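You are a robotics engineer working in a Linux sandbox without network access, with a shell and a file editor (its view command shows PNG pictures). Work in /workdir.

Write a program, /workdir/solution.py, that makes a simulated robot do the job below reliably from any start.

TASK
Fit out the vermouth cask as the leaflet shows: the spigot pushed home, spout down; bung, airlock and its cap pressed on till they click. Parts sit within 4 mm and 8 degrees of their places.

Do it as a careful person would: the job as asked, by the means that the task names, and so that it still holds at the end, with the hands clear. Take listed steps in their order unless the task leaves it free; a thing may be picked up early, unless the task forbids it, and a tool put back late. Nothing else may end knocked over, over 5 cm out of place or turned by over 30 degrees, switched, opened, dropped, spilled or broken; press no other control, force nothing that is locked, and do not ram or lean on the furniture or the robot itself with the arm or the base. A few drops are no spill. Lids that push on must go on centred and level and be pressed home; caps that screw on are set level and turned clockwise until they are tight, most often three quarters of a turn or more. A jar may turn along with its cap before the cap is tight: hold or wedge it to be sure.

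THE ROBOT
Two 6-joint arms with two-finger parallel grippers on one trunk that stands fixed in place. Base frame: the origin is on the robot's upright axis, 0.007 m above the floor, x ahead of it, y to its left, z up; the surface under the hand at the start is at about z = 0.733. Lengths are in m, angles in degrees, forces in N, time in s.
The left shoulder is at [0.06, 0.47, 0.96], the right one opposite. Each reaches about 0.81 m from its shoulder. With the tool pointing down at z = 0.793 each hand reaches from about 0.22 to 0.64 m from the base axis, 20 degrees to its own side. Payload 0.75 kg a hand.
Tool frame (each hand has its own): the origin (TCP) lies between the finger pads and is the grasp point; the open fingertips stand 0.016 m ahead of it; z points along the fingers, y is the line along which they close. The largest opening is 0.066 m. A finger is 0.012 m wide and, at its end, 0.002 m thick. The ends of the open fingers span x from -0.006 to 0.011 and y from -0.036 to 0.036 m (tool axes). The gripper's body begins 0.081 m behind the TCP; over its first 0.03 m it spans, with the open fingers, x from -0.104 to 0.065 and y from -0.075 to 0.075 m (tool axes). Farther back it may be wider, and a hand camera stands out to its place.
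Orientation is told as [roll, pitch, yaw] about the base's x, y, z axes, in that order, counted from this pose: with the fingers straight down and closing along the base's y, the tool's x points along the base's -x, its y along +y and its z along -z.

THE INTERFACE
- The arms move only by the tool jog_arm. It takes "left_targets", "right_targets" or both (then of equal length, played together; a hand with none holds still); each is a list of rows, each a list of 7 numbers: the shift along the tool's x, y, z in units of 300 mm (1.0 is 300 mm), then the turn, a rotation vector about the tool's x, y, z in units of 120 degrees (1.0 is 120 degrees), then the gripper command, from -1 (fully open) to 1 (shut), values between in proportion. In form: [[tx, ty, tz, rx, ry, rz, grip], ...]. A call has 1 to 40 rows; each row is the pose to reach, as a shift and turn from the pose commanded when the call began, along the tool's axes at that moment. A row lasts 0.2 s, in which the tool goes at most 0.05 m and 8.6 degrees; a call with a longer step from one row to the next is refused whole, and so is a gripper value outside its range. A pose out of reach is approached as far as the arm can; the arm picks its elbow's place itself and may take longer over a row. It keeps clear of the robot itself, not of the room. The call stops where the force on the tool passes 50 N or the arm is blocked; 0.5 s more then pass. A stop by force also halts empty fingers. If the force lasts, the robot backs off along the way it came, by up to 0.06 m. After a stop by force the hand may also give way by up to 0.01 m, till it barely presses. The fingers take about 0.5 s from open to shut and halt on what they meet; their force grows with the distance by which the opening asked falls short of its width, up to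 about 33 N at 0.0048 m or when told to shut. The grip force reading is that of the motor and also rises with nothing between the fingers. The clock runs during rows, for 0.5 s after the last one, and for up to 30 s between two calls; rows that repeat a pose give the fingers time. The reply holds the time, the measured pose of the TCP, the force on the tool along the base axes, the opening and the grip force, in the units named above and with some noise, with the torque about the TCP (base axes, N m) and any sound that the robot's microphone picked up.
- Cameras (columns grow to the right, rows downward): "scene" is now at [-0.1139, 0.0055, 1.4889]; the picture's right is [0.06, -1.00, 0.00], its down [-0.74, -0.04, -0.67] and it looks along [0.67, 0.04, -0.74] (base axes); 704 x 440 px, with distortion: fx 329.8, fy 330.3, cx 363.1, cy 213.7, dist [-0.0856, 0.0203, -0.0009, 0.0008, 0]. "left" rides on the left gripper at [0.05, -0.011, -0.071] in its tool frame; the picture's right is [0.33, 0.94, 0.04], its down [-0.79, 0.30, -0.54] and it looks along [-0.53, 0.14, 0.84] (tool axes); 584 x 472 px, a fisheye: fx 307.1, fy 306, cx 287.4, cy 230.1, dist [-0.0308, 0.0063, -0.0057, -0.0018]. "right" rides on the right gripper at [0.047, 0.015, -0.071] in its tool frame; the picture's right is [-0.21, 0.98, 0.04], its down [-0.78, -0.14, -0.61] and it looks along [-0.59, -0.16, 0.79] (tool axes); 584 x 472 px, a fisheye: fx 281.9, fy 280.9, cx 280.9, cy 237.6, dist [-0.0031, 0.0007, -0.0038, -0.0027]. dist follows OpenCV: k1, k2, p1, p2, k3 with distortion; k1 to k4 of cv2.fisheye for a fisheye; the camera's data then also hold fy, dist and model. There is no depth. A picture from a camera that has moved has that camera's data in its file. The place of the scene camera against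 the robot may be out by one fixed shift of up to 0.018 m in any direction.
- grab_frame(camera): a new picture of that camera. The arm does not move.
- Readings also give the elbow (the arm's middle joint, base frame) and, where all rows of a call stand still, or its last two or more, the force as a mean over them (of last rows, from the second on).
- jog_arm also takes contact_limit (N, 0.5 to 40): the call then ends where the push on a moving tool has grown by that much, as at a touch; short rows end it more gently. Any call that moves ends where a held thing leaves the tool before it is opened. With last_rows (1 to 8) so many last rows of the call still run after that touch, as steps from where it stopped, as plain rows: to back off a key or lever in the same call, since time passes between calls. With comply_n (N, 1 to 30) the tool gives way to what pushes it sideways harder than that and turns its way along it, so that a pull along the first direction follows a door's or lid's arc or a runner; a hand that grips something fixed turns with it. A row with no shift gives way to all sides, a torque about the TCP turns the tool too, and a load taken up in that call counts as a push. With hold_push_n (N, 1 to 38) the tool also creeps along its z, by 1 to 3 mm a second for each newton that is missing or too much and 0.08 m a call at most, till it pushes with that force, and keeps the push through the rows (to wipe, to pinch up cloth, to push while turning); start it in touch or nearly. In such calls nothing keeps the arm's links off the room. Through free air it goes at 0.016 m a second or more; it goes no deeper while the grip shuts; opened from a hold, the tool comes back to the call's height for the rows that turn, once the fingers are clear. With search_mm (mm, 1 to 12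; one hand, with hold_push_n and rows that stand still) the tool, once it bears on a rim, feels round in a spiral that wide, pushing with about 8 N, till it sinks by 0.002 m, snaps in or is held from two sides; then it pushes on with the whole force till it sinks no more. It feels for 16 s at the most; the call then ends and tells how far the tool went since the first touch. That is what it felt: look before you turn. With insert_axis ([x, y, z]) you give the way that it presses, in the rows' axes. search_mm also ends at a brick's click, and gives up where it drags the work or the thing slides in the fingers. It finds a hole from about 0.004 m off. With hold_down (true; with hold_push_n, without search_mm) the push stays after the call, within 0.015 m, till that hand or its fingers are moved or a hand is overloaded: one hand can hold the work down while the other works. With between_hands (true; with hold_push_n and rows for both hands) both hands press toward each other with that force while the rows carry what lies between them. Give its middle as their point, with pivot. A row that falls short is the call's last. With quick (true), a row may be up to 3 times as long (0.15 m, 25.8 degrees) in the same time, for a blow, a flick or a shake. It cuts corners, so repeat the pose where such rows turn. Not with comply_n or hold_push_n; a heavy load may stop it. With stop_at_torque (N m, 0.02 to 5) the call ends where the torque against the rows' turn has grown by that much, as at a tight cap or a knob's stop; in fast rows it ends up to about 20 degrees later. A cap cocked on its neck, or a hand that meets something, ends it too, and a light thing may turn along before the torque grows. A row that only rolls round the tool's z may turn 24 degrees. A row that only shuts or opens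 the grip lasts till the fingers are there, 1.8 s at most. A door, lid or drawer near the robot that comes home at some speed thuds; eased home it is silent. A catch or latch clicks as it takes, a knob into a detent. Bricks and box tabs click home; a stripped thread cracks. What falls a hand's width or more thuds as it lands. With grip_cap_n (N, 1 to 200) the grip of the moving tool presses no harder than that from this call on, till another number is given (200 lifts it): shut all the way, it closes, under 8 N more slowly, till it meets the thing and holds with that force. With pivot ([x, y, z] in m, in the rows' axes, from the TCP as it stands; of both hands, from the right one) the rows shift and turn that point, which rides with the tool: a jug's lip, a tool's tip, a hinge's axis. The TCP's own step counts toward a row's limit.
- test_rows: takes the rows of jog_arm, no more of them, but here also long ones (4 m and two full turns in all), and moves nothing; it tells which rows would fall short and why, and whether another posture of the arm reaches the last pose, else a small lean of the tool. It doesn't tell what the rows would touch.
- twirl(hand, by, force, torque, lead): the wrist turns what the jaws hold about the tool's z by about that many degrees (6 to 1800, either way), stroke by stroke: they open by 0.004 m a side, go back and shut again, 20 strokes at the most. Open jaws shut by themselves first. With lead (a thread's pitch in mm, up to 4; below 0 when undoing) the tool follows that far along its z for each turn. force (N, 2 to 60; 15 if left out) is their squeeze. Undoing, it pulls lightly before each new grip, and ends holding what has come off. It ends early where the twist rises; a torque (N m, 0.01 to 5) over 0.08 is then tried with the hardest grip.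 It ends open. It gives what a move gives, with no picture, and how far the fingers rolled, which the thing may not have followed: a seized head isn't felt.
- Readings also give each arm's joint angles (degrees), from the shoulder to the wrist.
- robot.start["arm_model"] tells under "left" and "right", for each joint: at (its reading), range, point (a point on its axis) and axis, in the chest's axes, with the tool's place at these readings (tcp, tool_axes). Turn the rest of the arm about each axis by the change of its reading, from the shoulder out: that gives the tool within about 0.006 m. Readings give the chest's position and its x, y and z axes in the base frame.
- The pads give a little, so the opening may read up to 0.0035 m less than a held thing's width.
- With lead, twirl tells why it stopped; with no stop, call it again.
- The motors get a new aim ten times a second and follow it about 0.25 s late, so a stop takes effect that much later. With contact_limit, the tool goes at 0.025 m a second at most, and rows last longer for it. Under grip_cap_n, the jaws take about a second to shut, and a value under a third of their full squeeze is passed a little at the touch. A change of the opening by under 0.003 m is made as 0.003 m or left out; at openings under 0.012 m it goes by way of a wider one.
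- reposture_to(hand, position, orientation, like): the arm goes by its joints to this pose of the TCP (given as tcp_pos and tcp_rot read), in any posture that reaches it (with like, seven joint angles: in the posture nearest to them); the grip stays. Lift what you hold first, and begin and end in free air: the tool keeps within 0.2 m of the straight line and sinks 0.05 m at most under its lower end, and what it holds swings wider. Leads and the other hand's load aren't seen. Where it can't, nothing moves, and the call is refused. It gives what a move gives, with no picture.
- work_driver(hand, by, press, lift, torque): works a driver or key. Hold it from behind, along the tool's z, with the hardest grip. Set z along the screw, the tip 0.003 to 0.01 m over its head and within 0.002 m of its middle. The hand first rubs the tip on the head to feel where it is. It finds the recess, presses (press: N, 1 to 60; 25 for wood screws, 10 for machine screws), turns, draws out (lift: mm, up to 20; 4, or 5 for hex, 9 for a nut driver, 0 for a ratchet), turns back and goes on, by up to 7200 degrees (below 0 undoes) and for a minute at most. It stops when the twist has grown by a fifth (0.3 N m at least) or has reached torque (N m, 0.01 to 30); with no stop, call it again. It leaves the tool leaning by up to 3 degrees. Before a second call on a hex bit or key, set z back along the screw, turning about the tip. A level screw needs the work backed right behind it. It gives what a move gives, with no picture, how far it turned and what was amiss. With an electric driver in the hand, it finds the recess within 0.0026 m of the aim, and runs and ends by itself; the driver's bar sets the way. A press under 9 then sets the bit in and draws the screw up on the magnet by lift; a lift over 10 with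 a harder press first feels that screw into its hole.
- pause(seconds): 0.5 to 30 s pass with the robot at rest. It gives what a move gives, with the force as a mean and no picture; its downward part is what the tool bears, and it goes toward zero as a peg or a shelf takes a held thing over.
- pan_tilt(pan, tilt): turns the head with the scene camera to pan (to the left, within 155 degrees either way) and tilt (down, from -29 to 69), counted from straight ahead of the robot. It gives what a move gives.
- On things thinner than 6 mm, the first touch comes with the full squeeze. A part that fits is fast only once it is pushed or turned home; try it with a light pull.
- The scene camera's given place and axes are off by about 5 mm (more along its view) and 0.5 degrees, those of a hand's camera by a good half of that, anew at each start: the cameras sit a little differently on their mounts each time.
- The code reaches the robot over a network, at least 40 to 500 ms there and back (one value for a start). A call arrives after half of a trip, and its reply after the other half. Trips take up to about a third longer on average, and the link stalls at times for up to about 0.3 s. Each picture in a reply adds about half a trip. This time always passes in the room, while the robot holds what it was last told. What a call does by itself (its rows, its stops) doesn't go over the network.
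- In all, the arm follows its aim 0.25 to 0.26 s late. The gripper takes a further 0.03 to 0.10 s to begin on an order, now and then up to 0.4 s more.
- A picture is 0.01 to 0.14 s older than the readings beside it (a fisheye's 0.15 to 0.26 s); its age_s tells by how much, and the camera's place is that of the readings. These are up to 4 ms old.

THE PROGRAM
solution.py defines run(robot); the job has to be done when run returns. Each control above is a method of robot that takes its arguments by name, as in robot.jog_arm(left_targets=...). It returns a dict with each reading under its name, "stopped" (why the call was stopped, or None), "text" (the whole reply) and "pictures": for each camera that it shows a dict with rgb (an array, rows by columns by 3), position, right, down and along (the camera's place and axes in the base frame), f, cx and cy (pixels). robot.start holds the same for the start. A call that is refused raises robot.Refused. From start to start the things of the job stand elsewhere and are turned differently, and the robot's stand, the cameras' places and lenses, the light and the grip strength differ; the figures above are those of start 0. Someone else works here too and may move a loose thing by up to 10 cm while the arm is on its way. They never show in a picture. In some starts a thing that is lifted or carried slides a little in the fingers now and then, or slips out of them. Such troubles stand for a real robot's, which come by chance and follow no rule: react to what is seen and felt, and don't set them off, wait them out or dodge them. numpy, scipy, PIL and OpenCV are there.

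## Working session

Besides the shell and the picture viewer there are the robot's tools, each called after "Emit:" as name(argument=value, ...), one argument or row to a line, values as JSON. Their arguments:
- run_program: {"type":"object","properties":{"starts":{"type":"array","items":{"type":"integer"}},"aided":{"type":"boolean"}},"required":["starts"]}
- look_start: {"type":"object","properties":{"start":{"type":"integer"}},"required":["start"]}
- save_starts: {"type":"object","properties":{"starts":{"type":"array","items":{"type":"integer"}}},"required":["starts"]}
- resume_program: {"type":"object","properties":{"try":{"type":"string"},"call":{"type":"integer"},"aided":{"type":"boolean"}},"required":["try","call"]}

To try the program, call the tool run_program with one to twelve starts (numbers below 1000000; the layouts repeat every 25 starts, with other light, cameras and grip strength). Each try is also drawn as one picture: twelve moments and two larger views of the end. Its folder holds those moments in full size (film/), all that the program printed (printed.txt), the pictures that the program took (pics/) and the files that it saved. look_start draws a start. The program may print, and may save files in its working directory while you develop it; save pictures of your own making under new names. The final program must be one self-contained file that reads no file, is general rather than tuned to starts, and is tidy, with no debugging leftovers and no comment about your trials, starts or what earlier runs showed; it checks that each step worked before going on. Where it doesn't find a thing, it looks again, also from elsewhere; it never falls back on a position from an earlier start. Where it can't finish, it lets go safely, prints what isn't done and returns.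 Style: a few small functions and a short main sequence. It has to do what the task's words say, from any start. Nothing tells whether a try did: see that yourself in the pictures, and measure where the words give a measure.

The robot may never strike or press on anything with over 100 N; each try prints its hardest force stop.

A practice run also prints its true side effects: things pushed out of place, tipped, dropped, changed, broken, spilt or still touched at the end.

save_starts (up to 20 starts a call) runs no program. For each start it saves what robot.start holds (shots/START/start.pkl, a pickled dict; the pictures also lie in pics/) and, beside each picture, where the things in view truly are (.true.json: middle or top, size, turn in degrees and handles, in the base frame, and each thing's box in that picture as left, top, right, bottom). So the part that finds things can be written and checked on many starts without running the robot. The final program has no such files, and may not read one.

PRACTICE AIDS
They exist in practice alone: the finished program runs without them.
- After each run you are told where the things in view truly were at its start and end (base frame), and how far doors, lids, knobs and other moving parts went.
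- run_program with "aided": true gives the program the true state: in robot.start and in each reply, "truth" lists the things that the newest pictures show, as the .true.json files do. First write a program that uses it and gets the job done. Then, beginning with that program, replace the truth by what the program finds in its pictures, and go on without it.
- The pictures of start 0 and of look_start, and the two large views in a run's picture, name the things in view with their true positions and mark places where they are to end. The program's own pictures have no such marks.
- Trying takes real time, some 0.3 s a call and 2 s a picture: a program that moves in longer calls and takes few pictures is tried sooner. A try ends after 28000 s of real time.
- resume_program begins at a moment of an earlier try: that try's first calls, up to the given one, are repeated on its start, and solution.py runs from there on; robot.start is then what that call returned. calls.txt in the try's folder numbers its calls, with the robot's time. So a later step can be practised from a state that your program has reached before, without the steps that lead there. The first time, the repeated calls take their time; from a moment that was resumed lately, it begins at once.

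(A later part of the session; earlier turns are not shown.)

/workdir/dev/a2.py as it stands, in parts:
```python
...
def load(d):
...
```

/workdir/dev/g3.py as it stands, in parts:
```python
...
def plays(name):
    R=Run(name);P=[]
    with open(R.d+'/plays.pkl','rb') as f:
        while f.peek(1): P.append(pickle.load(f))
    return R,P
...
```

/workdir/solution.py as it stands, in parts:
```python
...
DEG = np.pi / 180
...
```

```bash
cd /workdir; cat src/70_scene.py src/80_skills.py
```

```text
# --------------------------------------------------------------------------- the scene

VIEWPOINTS = np.array([  # for the left hand: place, lean about x and y, and yaw; the right hand mirrors them
    (240, 300, 1060, 0, 15, -20), (220, 60, 1030, 0, 0, 0), (250, 120, 1050, -20, 15, 70), (420, 120, 1080, -10, 0, 50),
    (520, 260, 1080, 0, 0, -75), (500, 420, 1080, 15, -15, -150), (360, 500, 1080, -15, -25, -100),
    (280, 500, 1070, 25, 15, -10)])
PARKED = (260, 420, 1070, 0, 0, 0)
SOUGHT = {'block': (BLOCK, 'wood'), 'rest': (REST, 'dark'),
          **{name: (PARTS[name].shape, PARTS[name].colour) for name in sorted(PARTS, key='airlock'.__eq__)}}
SEEN, FAINT = .3, {'airlock': .2, 'float': .2}  # the share of its outline that a thing must show
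LIMITS = np.array([4.4, 4, 8 * DEG, 7 * DEG])  # sideways, outward, tilt and roll


class Scene:
    """The arms, where everything is, and which parts are fitted."""

    def __init__(self, robot):
        self.arms = [Arm(robot, 'left'), Arm(robot, 'right')]
        self.things, self.fitted, self.corrected, self.letdowns = {}, set(), [], []
        self.table_top, self.cask_place = None, None

    def around(self, thing=None):
        return [PLATFORM] + [other for other in self.things.values() or [UNSEEN] if other is not thing]

    def imagine(self, names, drawn_out=0):
        """The scene as it would be with these parts fitted and the cask slid lengthwise to so far in front of its place."""
        other, cask = copy(self), self.things['cask']
        way = (inv(cask.pose) @ self.cask_place)[0, 3] - drawn_out
        other.things = {**self.things, 'cask': replace(cask, pose=cask.pose @ pose(way * X))}
        for name in names:
            other.things[name] = replace(self.things[name], pose=other.seat(self.things[name]))
        return other

    def seat(self, thing):
        part = PARTS[thing.name]
        return self.things[part.host].pose @ pose(part.seat[:3, 3] * (thing.scale - 1)) @ part.seat

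    def misfit(self, thing):
        """How far a part is from home: sideways, outward, in tilt and in roll."""
        off = twist(inv(nearest_alike(self.seat(thing), thing)) @ thing.pose)
        return np.array([norm(off[:2]), off[2], norm(off[3:5]), abs(off[5])])

    def in_seat(self, thing):
        part = PARTS.get(thing.name)
        return thing.snapped or part and (np.abs(self.misfit(thing)) < [6, part.depth * thing.scale - 2, 25 * DEG, np.inf]).all()

    def is_home(self, thing):
        """Half of the limits is aimed for; a part gets more of them once it is fitted, or as it is corrected."""
        share = min(.9, .5 + .06 * self.corrected.count(thing) + .15 * (thing in self.fitted))
        limits = LIMITS if thing.name == 'cup' else LIMITS * [1.6, 1, 1, 1]  # the others are guided by their seats
        return thing.snapped if PARTS[thing.name].snaps else (np.abs(self.misfit(thing)) < share * limits).all()

    def undone(self):
        return [name for name in PARTS if name not in self.things or not self.is_home(self.things[name])]

    def free_spots(self, thing):
        """Roomy places all over the table, well away from its edges."""
        spots = PLAN[::5, ::5].reshape(-1, 3) + self.things['table'].pose[:3, 3]
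        spots = spots[overhang(spots, self.table_top) < -thing.shape.radius - 50]
        room = np.min([other.distance(spots + height * Z, 100) for other in self.around(thing) if other.name != 'table'
                       for height in (5, 50)], axis=0)
        while room.max() > thing.shape.radius + 10:
            yield spots[room.argmax()]
            room[norm(spots - spots[room.argmax()], axis=1) < 70] = 0

    def room_for_cask(self, drawn_out):
        cask = self.imagine([], drawn_out).things['cask']
        others = [thing for thing in self.things.values() if thing.name in SOUGHT and thing not in self.fitted]
        return cask.place(BOARD)[:, 0].min() > 180 and all(cask.distance(other.place(other.shape.inside)).min() > 6 for other in others)

    def hover(self, arm, viewpoint):
        x, y, z, roll, pitch, yaw = viewpoint * np.tile([1, arm.sign], 3)
        tool = pose((x, y, z), (roll * DEG, pitch * DEG, 0)) @ spin(Z, yaw * DEG) @ FINGERS_DOWN
        if norm((tool - arm.tool)[:3, 3]) > 20:
            for posture in arm.postures(pose(np.outer(range(0, 100, 20), Z)) @ tool)[0]:
                if posture[2] > JOINT_RANGE[0, 2] and clearance(arm, posture[None], OPEN, self.around())[0] > 15:
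                    return self.move(arm, posture)

    def move(self, arm, posture):
        arm.reset_aim()
        arm.follow(route(arm, posture, self.around(arm.load)))

    def travel(self, arm, posture):
        self.hover(self.arms[arm is self.arms[0]], PARKED)
        self.move(arm, posture)

    def survey(self, scatter):
        """Pictures from all over the table; with scatter, from fresh places."""
        views = []
        for arm, other in (self.arms, self.arms[::-1]):
            self.hover(other, PARKED)
            for viewpoint in VIEWPOINTS:
                self.hover(arm, viewpoint + scatter * DICE.uniform(-1, 1, 6) * [15, 30, 0, 5, 5, 15])
                if arm.grip < OPEN:
                    arm.set_grip(OPEN)
                views.append(arm.look())
        return views

    def take_stock(self, scatter=True):
        """Look over the table and find everything that is not fitted yet."""
        views = self.survey(scatter)
        if self.things:
            self.update(self.things['cask'], find_cask(views).pose)
        else:
            self.get_bearings(views)
        cask = self.things['cask']
        self.update(cask, self.spot_cask(views))
        known = [PLATFORM, cask, self.things['leaflet'], *self.fitted]
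        chart = Chart(views, cask.pose[2, 3], known)
        self.table_top = chart.find_table(cask)
        for name, (shape, colour) in SOUGHT.items():
            thing = self.things.get(name) or Thing(name, shape, np.eye(4), cask.scale)
            if thing not in known:
                best = best_views(thing, views, known)
                seated = name in self.things and self.in_seat(thing)
                met, place = self.search_seated(thing, best) if seated else search(thing, best, known, (2, 2, 1, 1, 1, 6))
                if met < 1.6 * SEEN:
                    met, place = unless_clearly((met if seated else 0, place), find(thing, colour, chart, views, known))
                if met > FAINT.get(name, SEEN):
                    self.things[name], thing.pose = thing, place
                    if name in PARTS:
                        thing.pose = best_stance(thing, best_views(thing, views, known), known, cask.pose[2, 3])
                    chart.erase(thing)
                    known.append(thing)
                elif name in PARTS:
                    raise Setback(f'the {name} was not found')

    def get_bearings(self, views):
        """Calibrate the arms, and find the cask, the table under it and the leaflet."""
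        calibrate(self.arms, views, np.geomspace(.08, .006, 10))
        spots = calibrate(self.arms, views, np.geomspace(.01, .003, 6))
        cask = find_cask(views)
        leaflet = find_leaflet(spots, views, cask)
        calibrate(self.arms, views, np.geomspace(.006, .003, 4), [cask, leaflet])
        self.things = {'cask': cask, 'leaflet': leaflet, 'table': Thing('table', TABLE, pose(cask.pose[2, 3] * Z))}
        self.cask_place = cask.pose

    def riders(self, host):
        """The host and the parts that it carries."""
        found = [host]
        for thing in map(self.things.get, PARTS):
            if thing and self.in_seat(thing) and self.things[PARTS[thing.name].host] in found:
                found += [thing] * all(arm.load is not thing for arm in self.arms)
        return found

    def update(self, host, place):
        change = place @ inv(host.pose)
        for thing in self.riders(host):
            thing.pose = change @ thing.pose

    def spot_cask(self, views, least=SEEN):
        """The pose of the cask in the views; its last one if they show too little of it."""
        cask, table = self.things['cask'], self.things['table'].pose
        level = table @ nudge(twist(inv(table) @ cask.pose) * [1, 1, 0, 0, 0, 1])
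        met, place = search(replace(cask, pose=level), views, self.around(), (3, 3, .4, .2, .2, 1), tries=6)
        if met < least and sum(len(scan_edges(cask, view, self.around(), table)[0]) for view in views) > 30:
            raise Setback('the cask is not where it was')
        return place if met > .45 else cask.pose

    def search_seated(self, thing, views):
        """Search for a part in its seat, where it is mostly right home but may have been jolted."""
        sight = views, [other for other in self.around() if other not in self.riders(thing)]
        met, place = unless_clearly(search(thing, *sight, (1, 1, 2, 1.5, 1.5, 15), thing.pose, 12),
                                    search(thing, *sight, (3, 3, 4, 10, 10, 35), thing.pose, 30 * (thing.shape.turns < ROUND) + 2))
        off, play = twist(inv(self.seat(thing)) @ place), PARTS[thing.name].play
        sunk = replace(thing, pose=self.seat(thing) @ nudge(off * [.5, .5, 0, 0, 0, 1]))
        return unless_clearly(search(sunk, *sight, (play, play, .3, .7, .7, 3), sunk.pose, 12), (met * (off[2] > -2), place))

    def watch(self, view, thing):
        """Bring the pose of a part up to date, in the hand, in its seat or on the table."""
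        if thing is view.arm.load:
            met, place = search_held(thing, view, self.around())
        elif self.in_seat(thing):
            met, place = self.search_seated(thing, [view])
        else:
            met, place = search_lying(thing, [view], self.around(), self.things['table'].pose[2, 3], (6, 6, 1, 1.5, 1.5, 8))
        if met < FAINT.get(thing.name, SEEN):
            self.fitted.discard(thing)
            raise Setback(f'the {thing.name} is not where it should be')
        self.update(thing, place)
        if thing is view.arm.load:
            view.arm.grasp = inv(view.arm.tool) @ place


# ----------------------------------------------------------------------------- handling

def inspect(scene, arm, thing):
    """Look at a part at the cask, and at what it sits on unless that is fast."""
    view = arm.look()
    scene.update(scene.things['cask'], scene.spot_cask([view]))
    if thing.name == 'handle':
        scene.watch(view, scene.things['spigot'])
    if thing.snapped:
        thing.pose = nearest_alike(scene.seat(thing), thing)
    else:
        scene.watch(view, thing)


def visit(scene, thing, stop):
    """Bring the open hand up to a part, and look at it from there."""
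    stop.arm.set_grip(stop.width + PLAY)
    scene.travel(stop.arm, stop.backed_off)
    if scene.in_seat(thing):
        return inspect(scene, stop.arm, thing)
    view = stop.arm.look()
    scene.spot_cask([view], least=.2)
    scene.watch(view, thing)


def take(scene, thing, stop):
    arm, tool = stop.arm, thing.pose @ stop.tool
    scene.fitted.discard(thing)
    arm.line(tool @ pose(-25 * Z))
    arm.settle(tool)
    if norm((arm.tool - tool)[:3, 3]) < 5:
        arm.set_grip(0)
    if not stop.width / 2 < arm.width < stop.width + 4:
        let_go(arm)
        raise Setback(f'the {arm.side} hand missed the {thing.name}')
    arm.load, arm.grasp, arm.last_touched = thing, inv(arm.tool) @ thing.pose, thing


def let_go(arm):
    arm.load = None
    arm.set_grip(arm.width + 4.5)
    arm.set_grip(arm.width + PLAY - 3)
    arm.line(arm.tool @ pose(-BACK_OFF * Z), 8)


def hold_at(arm, place):
    """The tool pose that brings the arm's load to a place."""
    return nearest_alike(place, arm.load) @ inv(arm.grasp)


def set_down(scene, thing, stop):
    arm = stop.arm
    scene.travel(arm, stop.lifted)
    with suppress(Setback):
        scene.watch(arm.look(), thing)
    arm.settle(hold_at(arm, pose(5 * Z) @ stop.place))
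    arm.line(hold_at(arm, pose(-1 * Z) @ stop.place), 2)
    let_go(arm)
    scene.watch(arm.look(), thing)


def insert(scene, thing, stop):
    """Line a held part up with its seat by sight, ease it in and take it home.

    Later tries aim beside the seat, farthest along the line of sight, where a picture tells least."""
    arm, part, roll = stop.arm, PARTS[thing.name], inv(scene.seat(thing)) @ stop.place
    mouth = part.depth * thing.scale
    scene.travel(arm, stop.lifted)
    inspect(scene, arm, thing)
    nearer = unit((inv(scene.seat(thing) @ roll) @ arm.tool @ arm.mount)[:3, 3] * [1, 1, 0])
    for along, across in [(0, 0)] * 3 + [(1.5, 0), (-1.5, 0), (0, 1), (0, -1), (3, 0), (-3, 0)]:
        aim = roll @ pose(along * nearer + across * np.cross(Z, nearer))
        arm.line(hold_at(arm, scene.seat(thing) @ aim @ pose((mouth + 7) * Z)), 5)
        inspect(scene, arm, thing)
        arm.settle(hold_at(arm, scene.seat(thing) @ aim @ pose((mouth + 3) * Z)))
        arm.line(hold_at(arm, scene.seat(thing) @ aim @ pose(max(mouth - 8, 1) * Z)), 2)
        if part.snaps and not scene.in_seat(thing):
            arm.push(-8 * Z, arm.grasp[:3, 3])
        inspect(scene, arm, thing)
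        if scene.in_seat(thing):
            return push_home(scene, arm, scene.seat(thing) @ roll)
        if part.host in scene.undone():
            break
    raise Setback(f'the {thing.name} does not go in')


def press(arm, thing, point):
    """With a point of the tool, bear down on a part until it clicks or the fingers slide."""
    with suppress(Setback):
        for force in range(6, 45, 6):
            if not thing.snapped and apply(arm.tool_at(arm.goal) - arm.tool, point)[2] < 5:
                arm.push(-force * Z, point)
        arm.push(0 * Z)


def press_on_top(scene, arm, thing):
    """Press a part on with the fingertips, which does not depend on the strength of the grip."""
    tip = min(FINGER[:4] * [1, 0, 1], key=lambda corner: apply(arm.tool, corner)[2])
    (height, spread), lookout, width = PRESSES[thing.name], arm.tool, arm.grip
    tool = pose(thing.place(height * Z) - apply(arm.tool, tip)) @ arm.tool
    arm.line(pose(14 * Z) @ tool)
    arm.set_grip(spread * thing.scale)
    arm.settle(pose(5 * Z) @ tool)
    arm.last_touched = thing
    arm.line(tool, 2)
    press(arm, thing, tip)
    arm.line(pose(14 * Z) @ tool, 3)
    arm.set_grip(width)
    arm.line(lookout)
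    inspect(scene, arm, thing)


def push_home(scene, arm, place):
    """Slide the load to its place, press it on if it is of that kind, let go and check it.

    The spigot shifts easily, so the handle serves to push it home once more."""
    thing, spigot = arm.load, scene.things['spigot']
    if PARTS[thing.name].snaps:
        arm.line(hold_at(arm, place), 3)
        press(arm, thing, arm.grasp[:3, 3])
    else:
        place = place @ pose((-1.5 if thing is spigot else 1) * Z)
        arm.line(hold_at(arm, place), 3)
        if thing.name == 'handle':
            place = scene.seat(spigot) @ pose((-1.5, 0, -3)) @ inv(spigot.pose) @ place
            arm.line(hold_at(arm, place), 2)
            spigot.pose = scene.seat(spigot)
        arm.settle(hold_at(arm, place), 2)
    let_go(arm)
    inspect(scene, arm, thing)


def carry(scene, thing, start, end, to_seat=False):
    """Take a part to its seat or to a place on the table; if that fails, put it back."""
    arm = start.arm
    try:
        visit(scene, thing, start)
        take(scene, thing, start)
        arm.line(pose(LIFT * Z) @ arm.tool)
        (insert if to_seat else set_down)(scene, thing, end)
    except Setback:
        scene.letdowns.append((thing, start.tool))
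        if arm.load and arm.width > start.width / 2 and not scene.in_seat(thing):
            set_down(scene, thing, start)
        raise


def correct(scene, thing, slack=np.inf):
    """Set right a part that is in its seat but not home, or that stands out by more than the slack.

    The spigot is taken by the handle once that is in."""
    held = scene.riders(thing)[-1] if thing.name == 'spigot' else thing
    leg = plan_shift(scene, held, grasps(scene, held), scene.seat(held), PARTS[held.name].snaps)
    if not leg:
        raise Setback(f'no hand can shift the {held.name}')
    start, end = leg
    aim = inv(scene.seat(held)) @ end.place
    visit(scene, held, start)
    if not scene.is_home(thing) or scene.misfit(thing)[1] > slack:
        scene.corrected.append(thing)
        if thing.name in PRESSES and (scene.misfit(thing) < .9 * LIMITS).all() and scene.corrected.count(thing) % 2:
            return press_on_top(scene, start.arm, thing)
        take(scene, held, start)
        scene.watch(start.arm.look(), held)
        push_home(scene, start.arm, scene.seat(held) @ aim)


def slide_cask(scene, drawn_out):
    """Slide the bare cask to so far in front of its place: pulled by its collar, or pushed on its head."""
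    cask, place = scene.things['cask'], scene.imagine([], drawn_out).things['cask'].pose
    way = (inv(cask.pose) @ place)[0, 3]
    family = pushes(cask) if way > 0 else grasps(scene, cask)
    leg = abs(way) > 12 and scene.room_for_cask(drawn_out) and plan_shift(scene, cask, family, place)
    if not leg:
        return
    start, end = leg
    arm, heading = start.arm, np.sign(way) * place[:3, 0]
    visit(scene, cask, start)
    if way > 0:
        arm.line(cask.pose @ start.tool, 8)
        arm.line(pose(4 * heading) @ cask.pose @ start.tool, 2)
        arm.load, arm.grasp = cask, inv(arm.tool) @ cask.pose
    else:
        take(scene, cask, start)
    arm.line(hold_at(arm, pose(2 * Z) @ end.place), 3)
    for force in range(2, 13, 2):
        if (end.place - cask.pose)[:3, 3] @ heading > 4:
            arm.push(force * heading)
    arm.line(pose(-heading) @ arm.tool)
    let_go(arm)
    if way > 0:  # the fingertips may slide across the head
        cask.pose = place @ pose((inv(place) @ cask.pose)[0, 3] * X)
    scene.update(cask, scene.spot_cask([arm.look()]))


# ----------------------------------------------------------------------------- the job

def fit_parts(scene):
    """Work on the first part that is not home, until all are."""
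    for _ in range(30 - len(scene.corrected)):
        if not scene.undone():
            return
        thing = scene.things[scene.undone()[0]]
        if scene.in_seat(thing):
            correct(scene, thing)
        else:
            carry(scene, thing, *plan_carry(scene, thing))
        scene.fitted.update(scene.things[name] for name in PARTS if name not in scene.undone())
    raise Setback('the parts do not stay home')


def bring_out(scene):
    """Move parts into the open that the fitted cask would hem in; if need be, draw it forward meanwhile."""
    for count, name in enumerate(PARTS):
        thing, later = scene.things[name], scene.imagine(list(PARTS)[:count])
        cost = ease_of_taking(later, thing, 1)[0]
        if cost > 6:
            costs = {way: ease_of_taking(scene.imagine([], way), thing, 3)[0] + 2 * bool(way) + way / 20
                     for way in range(0, 91, 15) if not way or scene.room_for_cask(way)}
            if min(costs.values()) < cost - 1:
                slide_cask(scene, min(costs, key=costs.get))
                if leg := plan_aside(scene, thing, later):
                    carry(scene, thing, *leg)
    slide_cask(scene, 0)


def assemble(scene):
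    if not scene.fitted:
        bring_out(scene)
    fit_parts(scene)
    correct(scene, scene.things['spigot'], slack=1)  # pressing the other parts on can shake it loose
    fit_parts(scene)


def clear_hands(scene):
    for arm in scene.arms:
        with suppress(Setback):
            holding, arm.load = arm.load and arm.width > 3, None
            if holding:
                let_go(arm)
            scene.hover(arm, PARKED)


def run(robot):
    scene = Scene(robot)
    for attempt in range(12):
        try:
            scene.take_stock(scatter=attempt > 0)
            assemble(scene)
            break
        except (Setback, ValueError) as reason:
            print('Looking again, because', reason)
        finally:
            clear_hands(scene)
    print('Not fitted: ' + ', '.join(scene.undone()) if scene.undone() else 'All parts are fitted.')
```

```bash
cd /workdir; cat src/25_parts.py; cat dev/mock.py; cat dev/mkresume.sh; cat dev/build.sh; cat dev/chk.py; cat dev/e072.txt
```

```text
@dataclass
class Part:
    """What a part looks like, and where and how it is fitted to its host."""
    shape: Shape
    colour: str
    host: str
    seat: np.ndarray        # its pose in the host's frame
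    depth: float            # how far it goes in, along its own -z
    play: float = 1         # how far it tends to shift sideways in there
    snaps: bool = False
    stands: bool = True


PARTS = {  # in the leaflet's order
    'cup': Part(CUP, 'red', 'cask', pose((-150, 0, 12)), 6),
    'spigot': Part(SPIGOT, 'wood', 'cask', pose((-67.2, 0, 79.6), -90 * DEG * Y), 25.5, stands=False),
    'handle': Part(HANDLE, 'dark', 'spigot', pose((-3.1, 0, 83.4), 90 * DEG * Y), 17.5),
    'bung': Part(BUNG, 'red', 'cask', pose(184.5 * Z), 10.5, snaps=True),
    'airlock': Part(AIRLOCK, 'clear', 'bung', pose(9.6 * Z), 16.5, snaps=True, stands=False),
    'float': Part(FLOAT, 'yellow', 'airlock', pose(26.2 * Z), 40.3, play=2.5),
    'cap': Part(CAP, 'blue', 'airlock', pose(59 * Z), 7, snaps=True),
}
AROUND = np.arange(0, 360, 15) * DEG
ALONG_X, ALONG_Y = AROUND[6::12], AROUND[::12]
HOLDS = {  # where a thing may be pinched: height, thickness there, depth in the jaws, and the ways they may close
    'cask': [(191.5, 38.2, 0, ALONG_X)],
    'cup': [(18, 51, 0, AROUND)],
    'spigot': [(50, 19, 0, AROUND), (58, 19, 0, AROUND)],
    'handle': [(33, 8.2, 0, ALONG_X), (31, 33.6, 0, ALONG_Y)],
    'bung': [(20, 34, 0, AROUND), (22.5, 34, 0, AROUND)],
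    'airlock': [(height, 38, bite, AROUND) for height in (38, 52) for bite in (0, 8)],
    'float': [(49, 9, 0, AROUND), (24, 25, 0, AROUND)],
    'cap': [(19, 31.6, 0, AROUND), (22, 31.6, 0, AROUND), (5, 44.8, 0, AROUND)],
}
PRESSES = {'bung': (26, 18), 'airlock': (62, 24), 'cap': (25.4, 18)}  # height and spread of fingertips that bear on top


def nearest_alike(place, thing):
    """Of the poses in which a thing at this place looks the same, the one nearest to its own."""
    turn, step = inv(place) @ thing.pose, 2 * np.pi / thing.shape.turns
    return place @ spin(Z, step * round(np.arctan2(turn[1, 0] - turn[0, 1], turn[0, 0] + turn[1, 1]) / step))


# kinematic dry run of the skills on the stored layouts
from x import *
import x,traceback
from multiprocessing import Pool
def job(n,prep=None):
    S,V=lay_scene(n);log=[];cur={'t':None}
    if prep: prep(S)
    def follow(a,path):
        path=np.array(path);things=[t for t in S.around(a.load) if t is not cur['t']]
        g=clearance(a,path,a.width,things).min()
        if g<0: log.append('GAP%.0f'%g)
        if (path<JOINT_RANGE[0]-4*DEG).any() or (path>JOINT_RANGE[1]+4*DEG).any(): log.append('RANGE')
        if np.abs(np.diff(np.r_[[a.joints],path],axis=0)).max()>25*DEG: log.append('JUMP')
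        a.reading=path[-1]-a.offset;a.goal=path[-1]
        if a.load: a.load.pose=a.tool@a.grasp
    def set_grip(a,w):
        a.grip=min(w,OPEN);a.width=a.grip if w else cur['w']
    Arm.follow=follow;Arm.reset_aim=lambda a:0;Arm.set_grip=set_grip;Arm.look=lambda a:None;Scene.watch=lambda *a,**k:0;Scene.spot_cask=lambda s,v,**k:s.things['cask'].pose
    def push(a,f,p=0): (a.last_touched or copy(PLATFORM)).snapped=a.last_touched and a.last_touched.name in PRESSES
    Arm.push=push
    def take_(S,thing,stop):
        if cur['t'] is not thing: log.append('| '+thing.name[:3])
        cur['t']=thing;cur['w']=stop.width;T=thing.pose@stop.tool;log.append('%s%.0f/%.0f'%(stop.arm.side[0].upper(),stop.cost,np.arccos(-T[2,2]*.99999)/DEG));take0(S,thing,stop)
    def wrap(f,c):
        def g(scene,thing,stop):
            T=stop.place@stop.tool;log.append('%s%.0f'%(c,stop.cost)+('e%.0f'%(stop.lifted[2]/DEG) if c=='>' and PARTS[thing.name].snaps and stop.lifted[2]<55*DEG else ''));f(scene,thing,stop)
        return g
    def shift_(S,t,fam,place,*a):
        leg=shift0(S,t,fam,place,*a)
        if t.name=='cask':
            log.append('[want %.0f'%(inv(t.pose)@place)[0,3]+(' %s got %.0f cost %.1f+%.1f tilt %.0f h %.0f x%.0f]'%(leg[0].arm.side,(inv(t.pose)@leg[1].place)[0,3],leg[0].cost,leg[1].cost,np.arccos(-leg[0].tool[2,2]*.99999)/DEG,apply(leg[0].tool,16.5*Z)[2],np.sign(leg[0].tool[2,0])) if leg else ' NONE]'))
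        return leg
    x.plan_shift=shift_;x.take=take_;x.insert=wrap(insert0,'>');x.set_down=wrap(down0,'_')
    for a in S.arms: a.last_touched=None;a.grip=OPEN;a.reading=a.postures(pose((300,400*a.sign,1070))@FINGERS_DOWN)[0]
    t0=time.time()
    try: assemble(S)
    except Setback as e: log.append('FAIL '+str(e))
    print('%2d'%n,*log,'%.0fs'%(time.time()-t0),flush=True)
shift0=plan_shift;take0,insert0,down0=take,insert,set_down
if __name__=='__main__': Pool(2).map(job,[int(a) for a in sys.argv[1:]] or sorted(LAY),1)
#!/bin/bash
# mkresume.sh rundir rec : dev build that restores the scene of record rec
cat > /tmp/resume_patch.py <<EOP

@_wrap(Scene,'__init__')
def _(f,S,robot):
    for side in('left','right'): robot.start.setdefault('pictures',{}).update(robot.grab_frame(camera=side)['pictures'])
    f(S,robot);_ST['S']=S
    with open('/workdir/runs/$1/rec.pkl','rb') as g:
        for _k in range($2+1): r=_pk.load(g)
    for a,d in zip(S.arms,r['arms']): a.errors=d['errors'];a.grip=d['grip']
    S.things={n:Thing(n,globals()[n.upper()],p,c) for n,(p,c) in r['things'].items()}
    S.cask_place,S.table_top=r['place'],r['top'];S.fitted={S.things[n] for n in r['fitted']};[setattr(S.things[n],'snapped',True) for n in r['snapped']]
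@_wrap(Scene,'take_stock')
def _(f,S,scatter=True):
    if scatter: f(S,scatter)
EOP
[ -n "$3" ] && cat $3 >> /tmp/resume_patch.py
/workdir/dev/build.sh dev /tmp/resume_patch.py
#!/bin/bash
# build.sh [dev]
cd /workdir; cat src/*.py > solution.py
[ "$1" = dev ] && cat dev/tail.py $2 >> solution.py
python3 -m py_compile solution.py && wc -l solution.py; rm -rf __pycache__
# rows: start, cask x y z yaw, spigot x y z yaw, handle x y z yaw, cup, float, bung, airlock, cap (x y z, mm)
from x import *
def nominal(k):
    T={'cask':Thing('cask',CASK,np.eye(4),k)}
    for n,p in PARTS.items(): T[n]=Thing(n,p.shape,T[p.host].pose@pose(p.seat[:3,3]*(k-1))@p.seat,k)
    M={n:(lambda c:(c.min(0)+c.max(0))/2)(t.place(t.shape.corners)) for n,t in T.items()}
    return {n:M[n]-M['cask'] for n in PARTS}
for line in sys.stdin:
    v=np.array(line.split(),float);n=int(v[0]);N=nominal(lay_k(n));c=v[1:4];R=spin(Z,-(v[4]+90)*DEG)
    P=dict(spigot=v[5:8],handle=v[9:12],**dict(zip(('cup','float','bung','airlock','cap'),v[13:].reshape(-1,3))))
    print(n,*['%s %.1f'%(m[:3],norm(apply(R,p-c)-N[m])) for m,p in P.items()],'yaw',v[8]-v[4],(v[12]-v[4]+90)%180-90)
1013 426 188 838 -95 355 194 810 -95 317 197 833 84 317 197 763 474 183 994 474 183 942 474 183 973 474 183 1014
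1014 343 50 837 -179 342 116 811 -179 341 151 832 2 341 150 768 347 8 980 344 6 933 344 6 961 344 6 999
1015 406 202 833 -72 344 181 807 -71 311 170 828 108 311 171 764 446 217 975 447 216 928 447 216 957 447 216 994
1017 411 58 851 -79 339 44 821 -79 300 36 846 101 303 36 773 460 67 1012 460 68 958 460 68 991 460 68 1033
1018 396 -2 839 -105 329 16 811 -105 293 25 834 75 294 24 765 441 -14 990 441 -14 940 441 -14 970 441 -14 1010
1019 350 23 833 -82 282 14 806 -82 246 9 828 -83 247 11 761 395 29 981 395 29 932 395 29 962 395 29 1001
1020 393 56 837 -93 321 60 808 -93 283 62 832 -93 283 62 761 441 52 994 441 53 942 441 53 974 441 53 1015
1021 347 179 841 -88 277 177 813 -88 241 176 836 -89 242 176 767 393 179 992 393 180 942 393 180 972 393 180 1012
1022 483 105 845 -87 413 101 817 -87 376 99 840 -89 377 98 771 530 107 997 530 107 947 530 107 977 530 107 1017
1023 462 52 838 -91 396 53 811 -91 362 53 833 89 361 52 768 507 51 981 506 51 933 506 51 962 506 51 999
1024 408 55 838 -101 344 67 812 -101 310 74 833 -101 312 74 769 450 47 979 450 46 932 450 46 961 450 46 998
1025 461 -41 827 -94 396 -36 801 -94 361 -34 822 -94 363 -34 757 505 -43 969 505 -44 922 505 -44 951 505 -44 988
```

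```bash
cd /workdir; rm -rf /tmp/src_075; cp -r src /tmp/src_075; cd dev; (time python mock.py > /tmp/mock_before.txt 2>&1); sort -n /tmp/mock_before.txt | cut -c1-260
```

```text
 0 | cup L1/20 >1 | spi L2/19 >1 L7/61 R2/25 | han L1/20 >1 | bun R1/40 >2 | air R3/31 >3 | flo R2/40 >4 | cap R1/40 >2 11s
 1 | cup R1/10 >2 | spi L2/12 >3 | han L1/0 >1 | bun R1/30 >2 | air R2/8 >4 | flo R2/30 >4 | cap L1/30 >2 11s
 2 | cup R1/10 >3 | spi L1/19 >1 L4/41 | han R1/20 >1 | bun L1/10 >1 | air R2/21 >3 | flo R2/50 >4 | cap L1/20 >2 11s
 3 | cup L1/20 >1 | spi L3/17 >3 | han L1/0 >1 | bun R1/0 _1 L1/20 >2 | air R4/24 >7e48 | flo L2/20 >3 | cap L2/40 >2 23s
 4 | cup R1/0 _1 L2/10 >2 | spi L2/9 >2 L4/25 | han R1/30 >2 L2/10 | bun R1/40 >3e55 | air R2/13 >4 | flo L2/10 >3 | cap L1/20 >1 17s
 5 | cup L1/10 >2 | spi L1/9 >2 L4/48 | han R1/30 >1 | bun R1/40 >3 | air R3/31 >3 | flo L2/20 >4 | cap L2/40 >2 12s
 6 | cup L2/10 >1 | spi L2/9 >2 L3/25 | han R1/30 >2 | bun R1/40 >4e49 | air R3/38 >2 | flo R2/50 >4 | cap L1/20 >2 11s
 7 | cup L1/10 >1 | spi L1/9 >2 L3/25 | han R2/20 >2 | bun R1/40 >3 | air R4/31 >2 | flo R2/50 >4 | cap L2/30 >1 14s
 8 | cup L1/10 >1 | spi L1/9 >2 L2/20 | han L2/20 >2 | bun R1/0 _1 L1/10 >1 | air R4/41 _3 L3/31 >2 | flo L2/20 >3 | cap R1/0 _1 L1/20 >1 81s
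 9 | cup L1/10 >1 | spi L1/8 >2 | han R2/40 >3 | bun L1/20 >2 | air L3/9 >4 | flo L2/20 >3 | cap R2/40 _1 L1/30 >2 27s
10 | cup L1/10 >1 | spi L2/19 >2 L3/46 | han R2/30 >3 | bun L1/30 >2 | air R2/7 >5 | flo L2/40 >4 | cap R1/30 _1 L1/40 >2 22s
11 [want -30 left got -30 cost 0.4+0.4 tilt 0 h 182 x-1] | cas L0/0 | air L3/22 _2 [want 29 left got 29 cost 2.6+2.6 tilt 30 h 69 x-1] | cup L1/20 >1 | spi L3/17 >1 L4/52 L1/18 | han R1/20 >1 | bun R2/50 >5e46 | air L3/21 >3 | flo L2/20 >3 | cap R3/60 >6e51 39
12 | cup L1/10 >1 | spi L2/19 >2 L2/18 | han R0/0 >1 | bun R1/40 >2 | air R4/30 >3 | flo R2/40 >4 | cap R1/40 >3 14s
13 [want -75 left got -75 cost 0.5+0.5 tilt 10 h 193 x1] | cas L1/10 | flo L2/30 _1 [want 74 left got 74 cost 2.8+2.8 tilt 30 h 73 x-1] | cup L1/10 >1 | spi L2/9 >2 L2/20 | han R3/50 >3 | bun L1/20 >1 | air R2/7 >6e51 | flo L2/20 >3 | cap L1/20 >2 21s
14 | cup L1/10 >1 | spi L1/19 >2 L2/31 | han R2/19 _4 L6/48 >3 | bun R1/20 >2 | air R4/17 >4 | flo R2/40 >4 | cap R1/30 >2 45s
15 | cup L1/10 >1 | spi L2/9 >2 L2/33 | han L2/40 >1 | bun R1/20 _1 L1/0 >1 | air L3/13 >4 | flo R2/40 _1 L2/10 >3 | cap L2/40 >2 35s
17 | cup L1/10 >1 | spi L2/19 >1 R5/10 L1/25 | han R1/10 >1 | bun R1/40 >3e51 | air R3/8 >3 | flo R2/50 >4 | cap R2/50 >3e54 15s
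18 | cup L1/10 >1 | spi L2/17 >2 L2/36 | han R0/0 >1 | bun R1/30 >2 | air R3/50 >1 | flo R2/30 >4 | cap R1/40 >2 12s
19 | cup L1/10 >2 | spi L5/31 _2 L1/1 >3 L2/18 | han R1/0 >1 | bun R1/30 >2 | air R2/12 >4 | flo R2/30 >4 | cap R1/40 >2 43s
20 | cup R1/10 >2 | spi L2/15 >3 | han R1/20 >1 | bun R1/40 >2 | air R3/8 >3 | flo R2/40 >4 | cap L1/30 >2 13s
21 | cap L4/30 _1 | cup L1/10 >2 | spi L1/1 >3 L2/10 | han R2/30 >3 | bun L1/10 >1 | air R2/12 >4 | flo L3/50 >4 | cap L1/10 >1 26s
22 | cup R1/30 >2 | spi L2/19 >2 | han R2/30 >3 | bun R1/10 _1 L2/40 >2 | air R2/7 >4 | flo L2/30 >3 | cap L1/40 >2 25s
23 [want -30 left got -30 cost 1.2+1.0 tilt 20 h 177 x1] | cas L1/20 | air R5/31 _3 [want 29 left got 29 cost 2.6+2.6 tilt 30 h 67 x-1] | cup R1/20 >2 | spi L2/19 >1 L4/61 | han R1/20 >2 | bun R3/50 >3 | air R2/21 >3 | flo R2/50 >4 | cap L1/40 >2 51s
24 | spi L5/21 _2 | cup L1/10 >2 | spi L1/19 >2 L2/36 | han R1/30 >2 | bun R4/30 >5e47 | air R3/31 >3 | flo R2/40 >4 | cap R1/40 >3 19s
real	5m5.397s
user	9m43.149s
sys	0m6.662s
```

```bash
cd /workdir; sed -n 322,330p runs/074_start2014/calls.txt | cut -c1-300; ls runs/075*; cat runs/075*/printed.txt | head -60; grep -l "out of reach" runs/07*/calls.txt | head
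```

```text
322 754.1 s jog_arm
323 755.5 s jog_arm
324 757.3 s jog_arm
325 758.2 s reposture_to
326 761.5 s jog_arm
327 764.9 s jog_arm
328 765.7 s reposture_to
329 766.5 s reposture_to
330 769.8 s jog_arm
calls.txt
film
film.png
printed.txt
solution.py
t: 761.5
left_tcp_pos: [0.499, -0.0459, 0.9426]
left_tcp_rot: [-21.3, -61.6, -26.2]
left_ft_force: [12.7, -8.8, -12.8]
left_wrist_torque: [0.08, 0.23, -0.34]
left_gripper_width: 0.0073
left_grip_force: 33.1
left_joint angles: [49.4, 37.2, 0.0, 78.8, 60.9, 0.7, -50.2]
left_elbow: [0.2088, 0.2959, 1.163]
left hand out of reach, approached as far as the arm can: row 12 (row 12: the arm can't take that pose from this posture; short by 0.021 m and 5.0 degrees)
right_tcp_pos: [0.2526, -0.4278, 1.0708]
right_tcp_rot: [-3.4, 1.4, 2.6]
right_ft_force: [8.6, 1.2, 3.3]
right_wrist_torque: [0.16, -0.4, 0.04]
right_gripper_width: 0.0493
right_grip_force: 0.1
right_joint angles: [15.3, -29.3, 0.0, 115.6, -3.0, 95.9, 12.4]
right_elbow: [-0.032, -0.4951, 1.251]
left joints allow a turn about the tool's z of: [360.0, -340.0]
chest position: [0.0, 0.0, 0.9601]
chest axes: [[1.0, 0.0, 0.0], [0.0, 1.0, 0.0], [0.0, 0.0, 1.0]]
head pan, tilt: [11.9, 53.2]
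```

```bash
cd /workdir; cat dev/tail.py; sed -n 1,200p dev/x.py | grep -n "class Run" -A32
```

```text
# ---- dev recorder
import pickle as _pk, time as _tm, traceback as _tb, os as _os
np.set_printoptions(precision=1,suppress=True,linewidth=220)
_LOG=open('log.txt','w',1);_ST={'n':0,'pic':0,'t':0,'ims':[],'rec':[],'sum':[]};_D=np.repeat([1,DEG],3)
def _log(*a): print('[%d %.0fs]'%(_ST['n'],_ST['t']),*a,file=_LOG)
class _Rec:
    def __init__(s,r): s.r=r;s.start=r.start;s.Refused=r.Refused
    def __getattr__(s,k):
        def f(**kw):
            _ST['n']+=1
            try: r=getattr(s.r,k)(**kw)
            except s.Refused as e: _log('REFUSED',k,e);raise
            _ST['t']=r.get('t',_ST['t']);ex=[l for l in r['text'].split('\n') if not l.startswith(('left','right','chest','head','t:','stops so far'))]
            if k=='grab_frame':
                _ST['pic']+=1
                for p in r['pictures'].values(): p['no']=_ST['pic'];p['truth']=r.get('truth')
            else:
                _ST['reply']=r
                if ex: _log('   TEXT',k,ex)
            return r
        return f
def _crop(view,t,screens,label,n=240):
    c=t.middle;half=t.shape.radius*1.35;z=unit(c-view.eye);x=unit(np.cross(z,Z+1e-3*X));y=np.cross(z,x);g=np.linspace(-half,half,n)
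    im=cv2.remap(view.picture['rgb'],view.project(c+g[None,:,None]*x+g[:,None,None]*y).astype(np.float32),None,cv2.INTER_LINEAR)[...,::-1]
    im=(255*(im/255.)**.75).astype(np.uint8).copy();P,_=t.outline(view.eye);P=P[view.sees(P,[s for s in screens if s.name!=t.name])]
    r=P-view.eye;r=r[r@z>0];r=r/(r@z)[:,None]*norm(c-view.eye)
    for u,v in (np.c_[r@x,r@y]+half)/(2*half)*(n-1):
        if 0<=u<n-1 and 0<=v<n-1: im[int(v):int(v)+2,int(u):int(u)+2]=(0,255,0)
    cv2.putText(im,label,(2,14),0,.45,(0,0,0),3);cv2.putText(im,label,(2,14),0,.45,(255,255,255),1)
    _os.makedirs('w',exist_ok=True);cv2.imwrite('w/%03d_%s.jpg'%(len(_ST['rec'])-1,t.name),im)
def _snap(S): return dict(things={k:(t.pose.copy(),t.scale) for k,t in S.things.items()},fitted=[t.name for t in S.fitted],snapped=[t.name for t in S.things.values() if t.snapped],top=S.table_top,place=S.cask_place,call=_ST['n'],
    arms=[{k:(v.copy() if isinstance(v,np.ndarray) else v.name if isinstance(v,Thing) else v) for k,v in vars(a).items() if k!='robot'} for a in S.arms])
def _vw(v): return dict(side=v.arm.side,reading=v.reading,width=v.width,pic={k:x for k,x in v.picture.items() if k!='rgb'})
def _keep(S,kind,views,name=None):
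    _ST['rec'].append(None)
    with open('rec.pkl','ab') as f: _pk.dump(dict(_snap(S),kind=kind,name=name,views=[_vw(v) for v in views]),f)
def _wrap(owner,name):
    def deco(g):
        f=owner[name] if isinstance(owner,dict) else getattr(owner,name)
        w=lambda *a,**k:g(f,*a,**k)
        owner.__setitem__(name,w) if isinstance(owner,dict) else setattr(owner,name,w)
    return deco
@_wrap(globals(),'search')
def _(f,*a,**k): m=f(*a,**k);_ST.setdefault('mets',[]).append(round(float(m[0]),2));return m
@_wrap(Scene,'watch')
def _(f,S,view,t,*a,**k):
    _keep(S,'watch',[view],t.name);P=t.pose.copy();_ST['mets']=[];mode='hand' if t is view.arm.load else 'seat' if S.in_seat(t) else 'table';ax=view.tool@pose(PINCH) if mode=='hand' else P
    try: return f(S,view,t,*a,**k)
    finally:
        _log('  watch#%d'%(len(_ST['rec'])-1),t.name,mode,_ST['mets'],twist(inv(ax)@t.pose@inv(P)@ax)/_D,*(['misfit',twist(inv(nearest_alike(S.seat(t),t))@t.pose)/_D] if t.name in PARTS and S.misfit(t)[0]<15 else []))
        _crop(view,t,S.around(),'%d %s %s'%(len(_ST['rec'])-1,mode,_ST['mets']))
@_wrap(Scene,'spot_cask')
def _(f,S,views,**k):
    c=S.things['cask'];P=Q=c.pose.copy();_ST['mets']=[]
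    try: Q=f(S,views,**k);return Q
    finally: _log('  cask',_ST['mets'],twist(inv(P)@Q)/_D)
@_wrap(Scene,'survey')
def _(f,S,*a,**k): V=f(S,*a,**k);_keep(S,'survey',V);_log('survey#%d'%(len(_ST['rec'])-1));return V
@_wrap(Scene,'take_stock')
def _(f,S,*a,**k):
    _ST['S']=S;old={n:t.middle for n,t in S.things.items()};f(S,*a,**k);_keep(S,'stock',[])
    _log('STOCK#%d'%(len(_ST['rec'])-1),*['%s %s z%.2f;'%(n,t.middle.round(),t.pose[2,2]) for n,t in S.things.items() if n not in old or norm(old[n]-t.middle)>3],'missing',[n for n in SOUGHT if n not in S.things])
def _stop(s): T=s.place@s.tool;return '%s cost %.1f tilt %.0f h %.0f w %.1f at %s q %s'%(s.arm.side,s.cost,np.arccos(-T[2,2]*.99999)/DEG,apply(s.tool,PINCH)[2],s.width,s.place[:3,3].round(),(s.lifted/DEG).round())
for _n in('visit','insert','set_down'):
    @_wrap(globals(),_n)
    def _(f,S,t,s,*a,n=_n):
        _keep(S,n,[],t.name);_log(n.upper()+'#%d'%(len(_ST['rec'])-1),t.name,_stop(s));_ST['sum'].append({'visit':t.name[:3]+s.arm.side[0].upper(),'insert':'>','set_down':'_'}[n]);r=f(S,t,s,*a)
        return r
@_wrap(globals(),'take')
def _(f,S,t,s): f(S,t,s);_log('  width %.1f'%s.arm.width)
def _force(a): r=_ST['reply'];return np.array(r.get(a.side+'_mean force',r[a.side+'_ft_force']))
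@_wrap(Arm,'push')
def _(f,a,force,*k):
    f(a,force,*k);S=_ST['S'];t=a.load;_log('  push %.0f'%norm(force),'F',_force(a),*([twist(inv(nearest_alike(S.seat(t),t))@t.pose)/_D] if t and t.name in PARTS else [t.pose[:3,3]] if t else []),'w %.1f'%a.width)
@_wrap(Arm,'play')
def _(f,a,aims):
    r=dict(side=a.side,aim0=a.aim.copy(),q0=a.reading.copy(),aims=np.array(aims),off=a.offset.copy(),heading=a.heading.copy(),goal=getattr(a,'goal',None),load=a.load and a.load.name,by=[x.name for x in _tb.extract_stack()[-14:-1] if x.name not in('_','<lambda>')])
    try: f(a,aims)
    finally:
        with open('plays.pkl','ab') as g: _pk.dump(dict(r,q=a.reading.copy(),F=_force(a),call=_ST['n']),g)
@_wrap(Arm,'settle')
def _(f,a,tool,*k):
    n=_ST['n'];f(a,tool,*k);_log('  settle',_ST['n']-n,twist(inv(tool)@a.tool)/_D,'F',_force(a))
def _sb(s,*a): Exception.__init__(s,*a);_log('SETBACK',*a,[x.name for x in _tb.extract_stack()[:-1] if x.name not in('_','<lambda>')][-4:],[round(b.width,1) for b in _ST['S'].arms]);_ST['sum'].append('!')
Setback.__init__=_sb
@_wrap(globals(),'run')
def _(f,robot):
    t0=_tm.time()
    try: f(_Rec(robot))
    except Exception: _log(_tb.format_exc());print(_tb.format_exc()[-600:])
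    S=_ST.get('S');_keep(S,'end',[]);_log('END',' '.join(_ST['sum']),'fitted',len(S.fitted));print(' '.join(_ST['sum']),'| fitted',len(S.fitted),'| real %.0f cpu %.0f'%(_tm.time()-t0,_tm.process_time()))
64:class Run:
65-    """replay of a recorded run: Run('026_200').at(k) -> scene, views, record"""
66-    def __init__(s,name):
67-        s.d=glob.glob('/workdir/runs/'+name.replace('_start','_').replace('_','_start'))[0];s.rec=[];s.name=s.d.split('/')[-1].replace('start','')
68-        with open(s.d+'/rec.pkl','rb') as f:
69-            while f.peek(1): s.rec.append(pickle.load(f))
70-        s.pics=sorted([p for p in glob.glob(s.d+'/pics/*.png') if '/000_' not in p],key=lambda p:int(p.split('/')[-1].split('_')[0]))
71-    def at(s,k):
72-        r=s.rec[k];S=Scene.__new__(Scene);S.things={n:Thing(n,shape_of(n),p.copy(),c) for n,(p,c) in r['things'].items()};S.arms=[]
73-        S.fitted={S.things[n] for n in r['fitted']};[setattr(S.things[n],'snapped',True) for n in r['snapped']];S.corrected=[];S.cask_place=r["place"] if "place" in r else s.rec[1]["things"]["cask"][0];S.letdowns=[];S.table_top=r['top'];V=[]
74-        for d in r['arms']:
75-            a=Arm.__new__(Arm);vars(a).update({k:v.copy() if isinstance(v,np.ndarray) else v for k,v in d.items()});a.load=S.things.get(a.load);S.arms.append(a)
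76-        for v in r['views']:
77-            a=S.arms[v['side']=='right'];keep=a.reading,a.width;a.reading,a.width=v['reading'],v['width']
78-            V.append(View(a,dict(v['pic'],rgb=cv2.imread(s.pics[v['pic']['no']-1])[...,::-1].copy())));a.reading,a.width=keep
79-            V[-1].truth={NAMES.get(t['name']):t for t in v['pic']['truth'] or []}
80-        return S,V,r
81-D6=np.repeat([1,DEG],3)
82-def full(view,S,names=('cask',),gamma=.7):
83-    im=(255*(view.picture['rgb'][...,::-1]/255.)**gamma).astype(np.uint8).copy()
84-    for n in names:
85-        t=S.things[n] if isinstance(n,str) else n;P=t.outline(view.eye)[0];P=P[view.sees(P,[s for s in S.around() if s.name!=t.name])]
86-        for u,v in view.project(P): im[int(v+.5)-1:int(v+.5)+1,int(u+.5)-1:int(u+.5)+1]=(0,255,0)
87-    return im
```

```bash
cd /workdir/dev; cat > /tmp/q.py <<'E'
from x import *
P=[]
with open('/workdir/runs/074_start2014/plays.pkl','rb') as f:
    while f.peek(1): P.append(pickle.load(f))
for p in P:
    if 325<=p['call']<=328:
        print(p['call'],p['by'][-4:],p['aim0']/DEG);print((p['aims']/DEG).round(1));print(p['q']/DEG)
        pickle.dump(p,open('/tmp/p326.pkl','wb'))
# how often do routes cross the singularity with j4 turning?
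import collections
for run in ('071','074'):
    for d in sorted(glob.glob('/workdir/runs/%s_*'%run)):
        P=[]
        with open(d+'/plays.pkl','rb') as f:
            while f.peek(1): P.append(pickle.load(f))
        out=[]
        for p in P:
            A=np.r_[[p['aim0']],p['aims']]/DEG
            near=np.minimum(np.abs(A[1:,4]),np.abs(A[:-1,4]))<4
            if near.any(): out.append('%d:%.0f/%.0f'%(near.sum(),np.abs(np.diff(A[:,3]))[near].max(),np.abs(np.diff(A[:,3]))[near].sum()))
        print(d[-4:],*out)
E
PYTHONPATH=. python /tmp/q.py; cat /workdir/runs/075*/solution.py | head -30 | cut -c1-200
```

```text
def run(robot):
    print(robot.start['text'])Traceback (most recent call last):
  File "/tmp/q.py", line 1, in <module>
    from x import *
  File "/workdir/dev/x.py", line 4, in <module>
    for _f in sorted(glob.glob('/workdir/src/*.py')): exec(compile(open(_f).read(),_f,'exec'))
                                                      ~~~~^^^^^^^^^^^^^^^^^^^^^^^^^^^^^^^^^^^^
  File "/workdir/src/10_geometry.py", line 14, in <module>
    import cv2
ModuleNotFoundError: No module named 'cv2'
```

```bash
cd /workdir/dev; cp /tmp/q.py h1.py; python h1.py
```

```text
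327 ['insert', 'travel', 'move', 'follow'] [-41.4  62.4  42.7 -37.5  32.1  49.1]
[[ -41.4   62.4   42.7  -37.7   32.1   49.3]
 [ -41.4   62.    42.9  -37.8   32.    49.3]
 [ -41.5   60.8   43.3  -38.    31.7   49.4]
 [ -41.7   60.4   43.8  -38.4   31.3   49.6]
 [ -42.    59.6   44.9  -39.4   30.3   49.9]
 [ -42.5   57.9   47.2  -41.5   28.3   50.5]
 [ -43.4   54.7   51.4  -45.3   24.5   51.7]
 [ -44.9   49.7   58.1  -51.3   18.5   53.4]
 [ -47.1   42.9   67.3  -59.5   10.2   55.9]
 [ -48.4   38.8   72.9  -64.5    5.2   57.3]
 [ -49.7   34.7   78.5  -69.5    0.2   58.8]
 [ -51.1   30.4   84.4  -74.8   -5.2   60.2]
 [ -52.5   26.1   90.3  -80.1  -10.6   61.7]
 [ -54.    22.3   95.8  -85.   -15.7   62.9]
 [ -55.4   18.4  101.4  -89.9  -20.7   64.2]
 [ -56.6   15.5  105.8  -93.8  -24.9   65. ]
 [ -57.9   12.5  110.3  -97.8  -29.2   65.8]
 [ -58.9   10.7  113.4 -100.6  -32.2   66. ]
 [ -60.     8.9  116.5 -103.3  -35.3   66.3]
 [ -61.7    7.3  120.1 -106.5  -39.3   65.6]
 [ -63.1    7.3  121.8 -108.   -41.6   64.5]
 [ -64.2   10.2  122.2 -108.3  -42.9   63.1]
 [ -65.1   11.5  121.6 -107.9  -43.5   61.5]
 [ -65.8   12.8  120.9 -107.4  -43.8   60.1]
 [ -66.5   14.1  120.4 -106.9  -44.1   58.8]
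 [ -67.1   15.4  119.9 -106.5  -44.2   57.6]]
[-55.2  23.1 112.7 -84.4 -28.6  55.2]
t111
2010
2012 3:1/2 2:3/5 3:4/12 3:5/11 3:2/6 2:6/12
2017 2:5/9 2:6/12
2018
2020
rt27
t406 3:4/12 5:4/21 4:1/4 2:6/11
t522 3:2/4 3:2/4 2:3/6 3:1/4
t807 3:1/4 2:6/13
t812 3:1/2 2:3/4 4:3/13 3:6/12 4:7/26 2:6/12
t954 2:7/12 5:4/18
2000 2:4/9 2:3/6 4:3/10 2:4/8 2:2/4 4:2/8
2001
2003
2004
2005 3:1/4
2006 3:4/12 3:6/18 5:7/30 2:6/12
2007 4:6/19 2:7/13
2008
2009
2011 4:3/10 2:6/12 3:3/9 2:4/8
2013
2014 3:7/20 4:7/20 2:5/10 3:5/14 2:5/10 3:5/14
```

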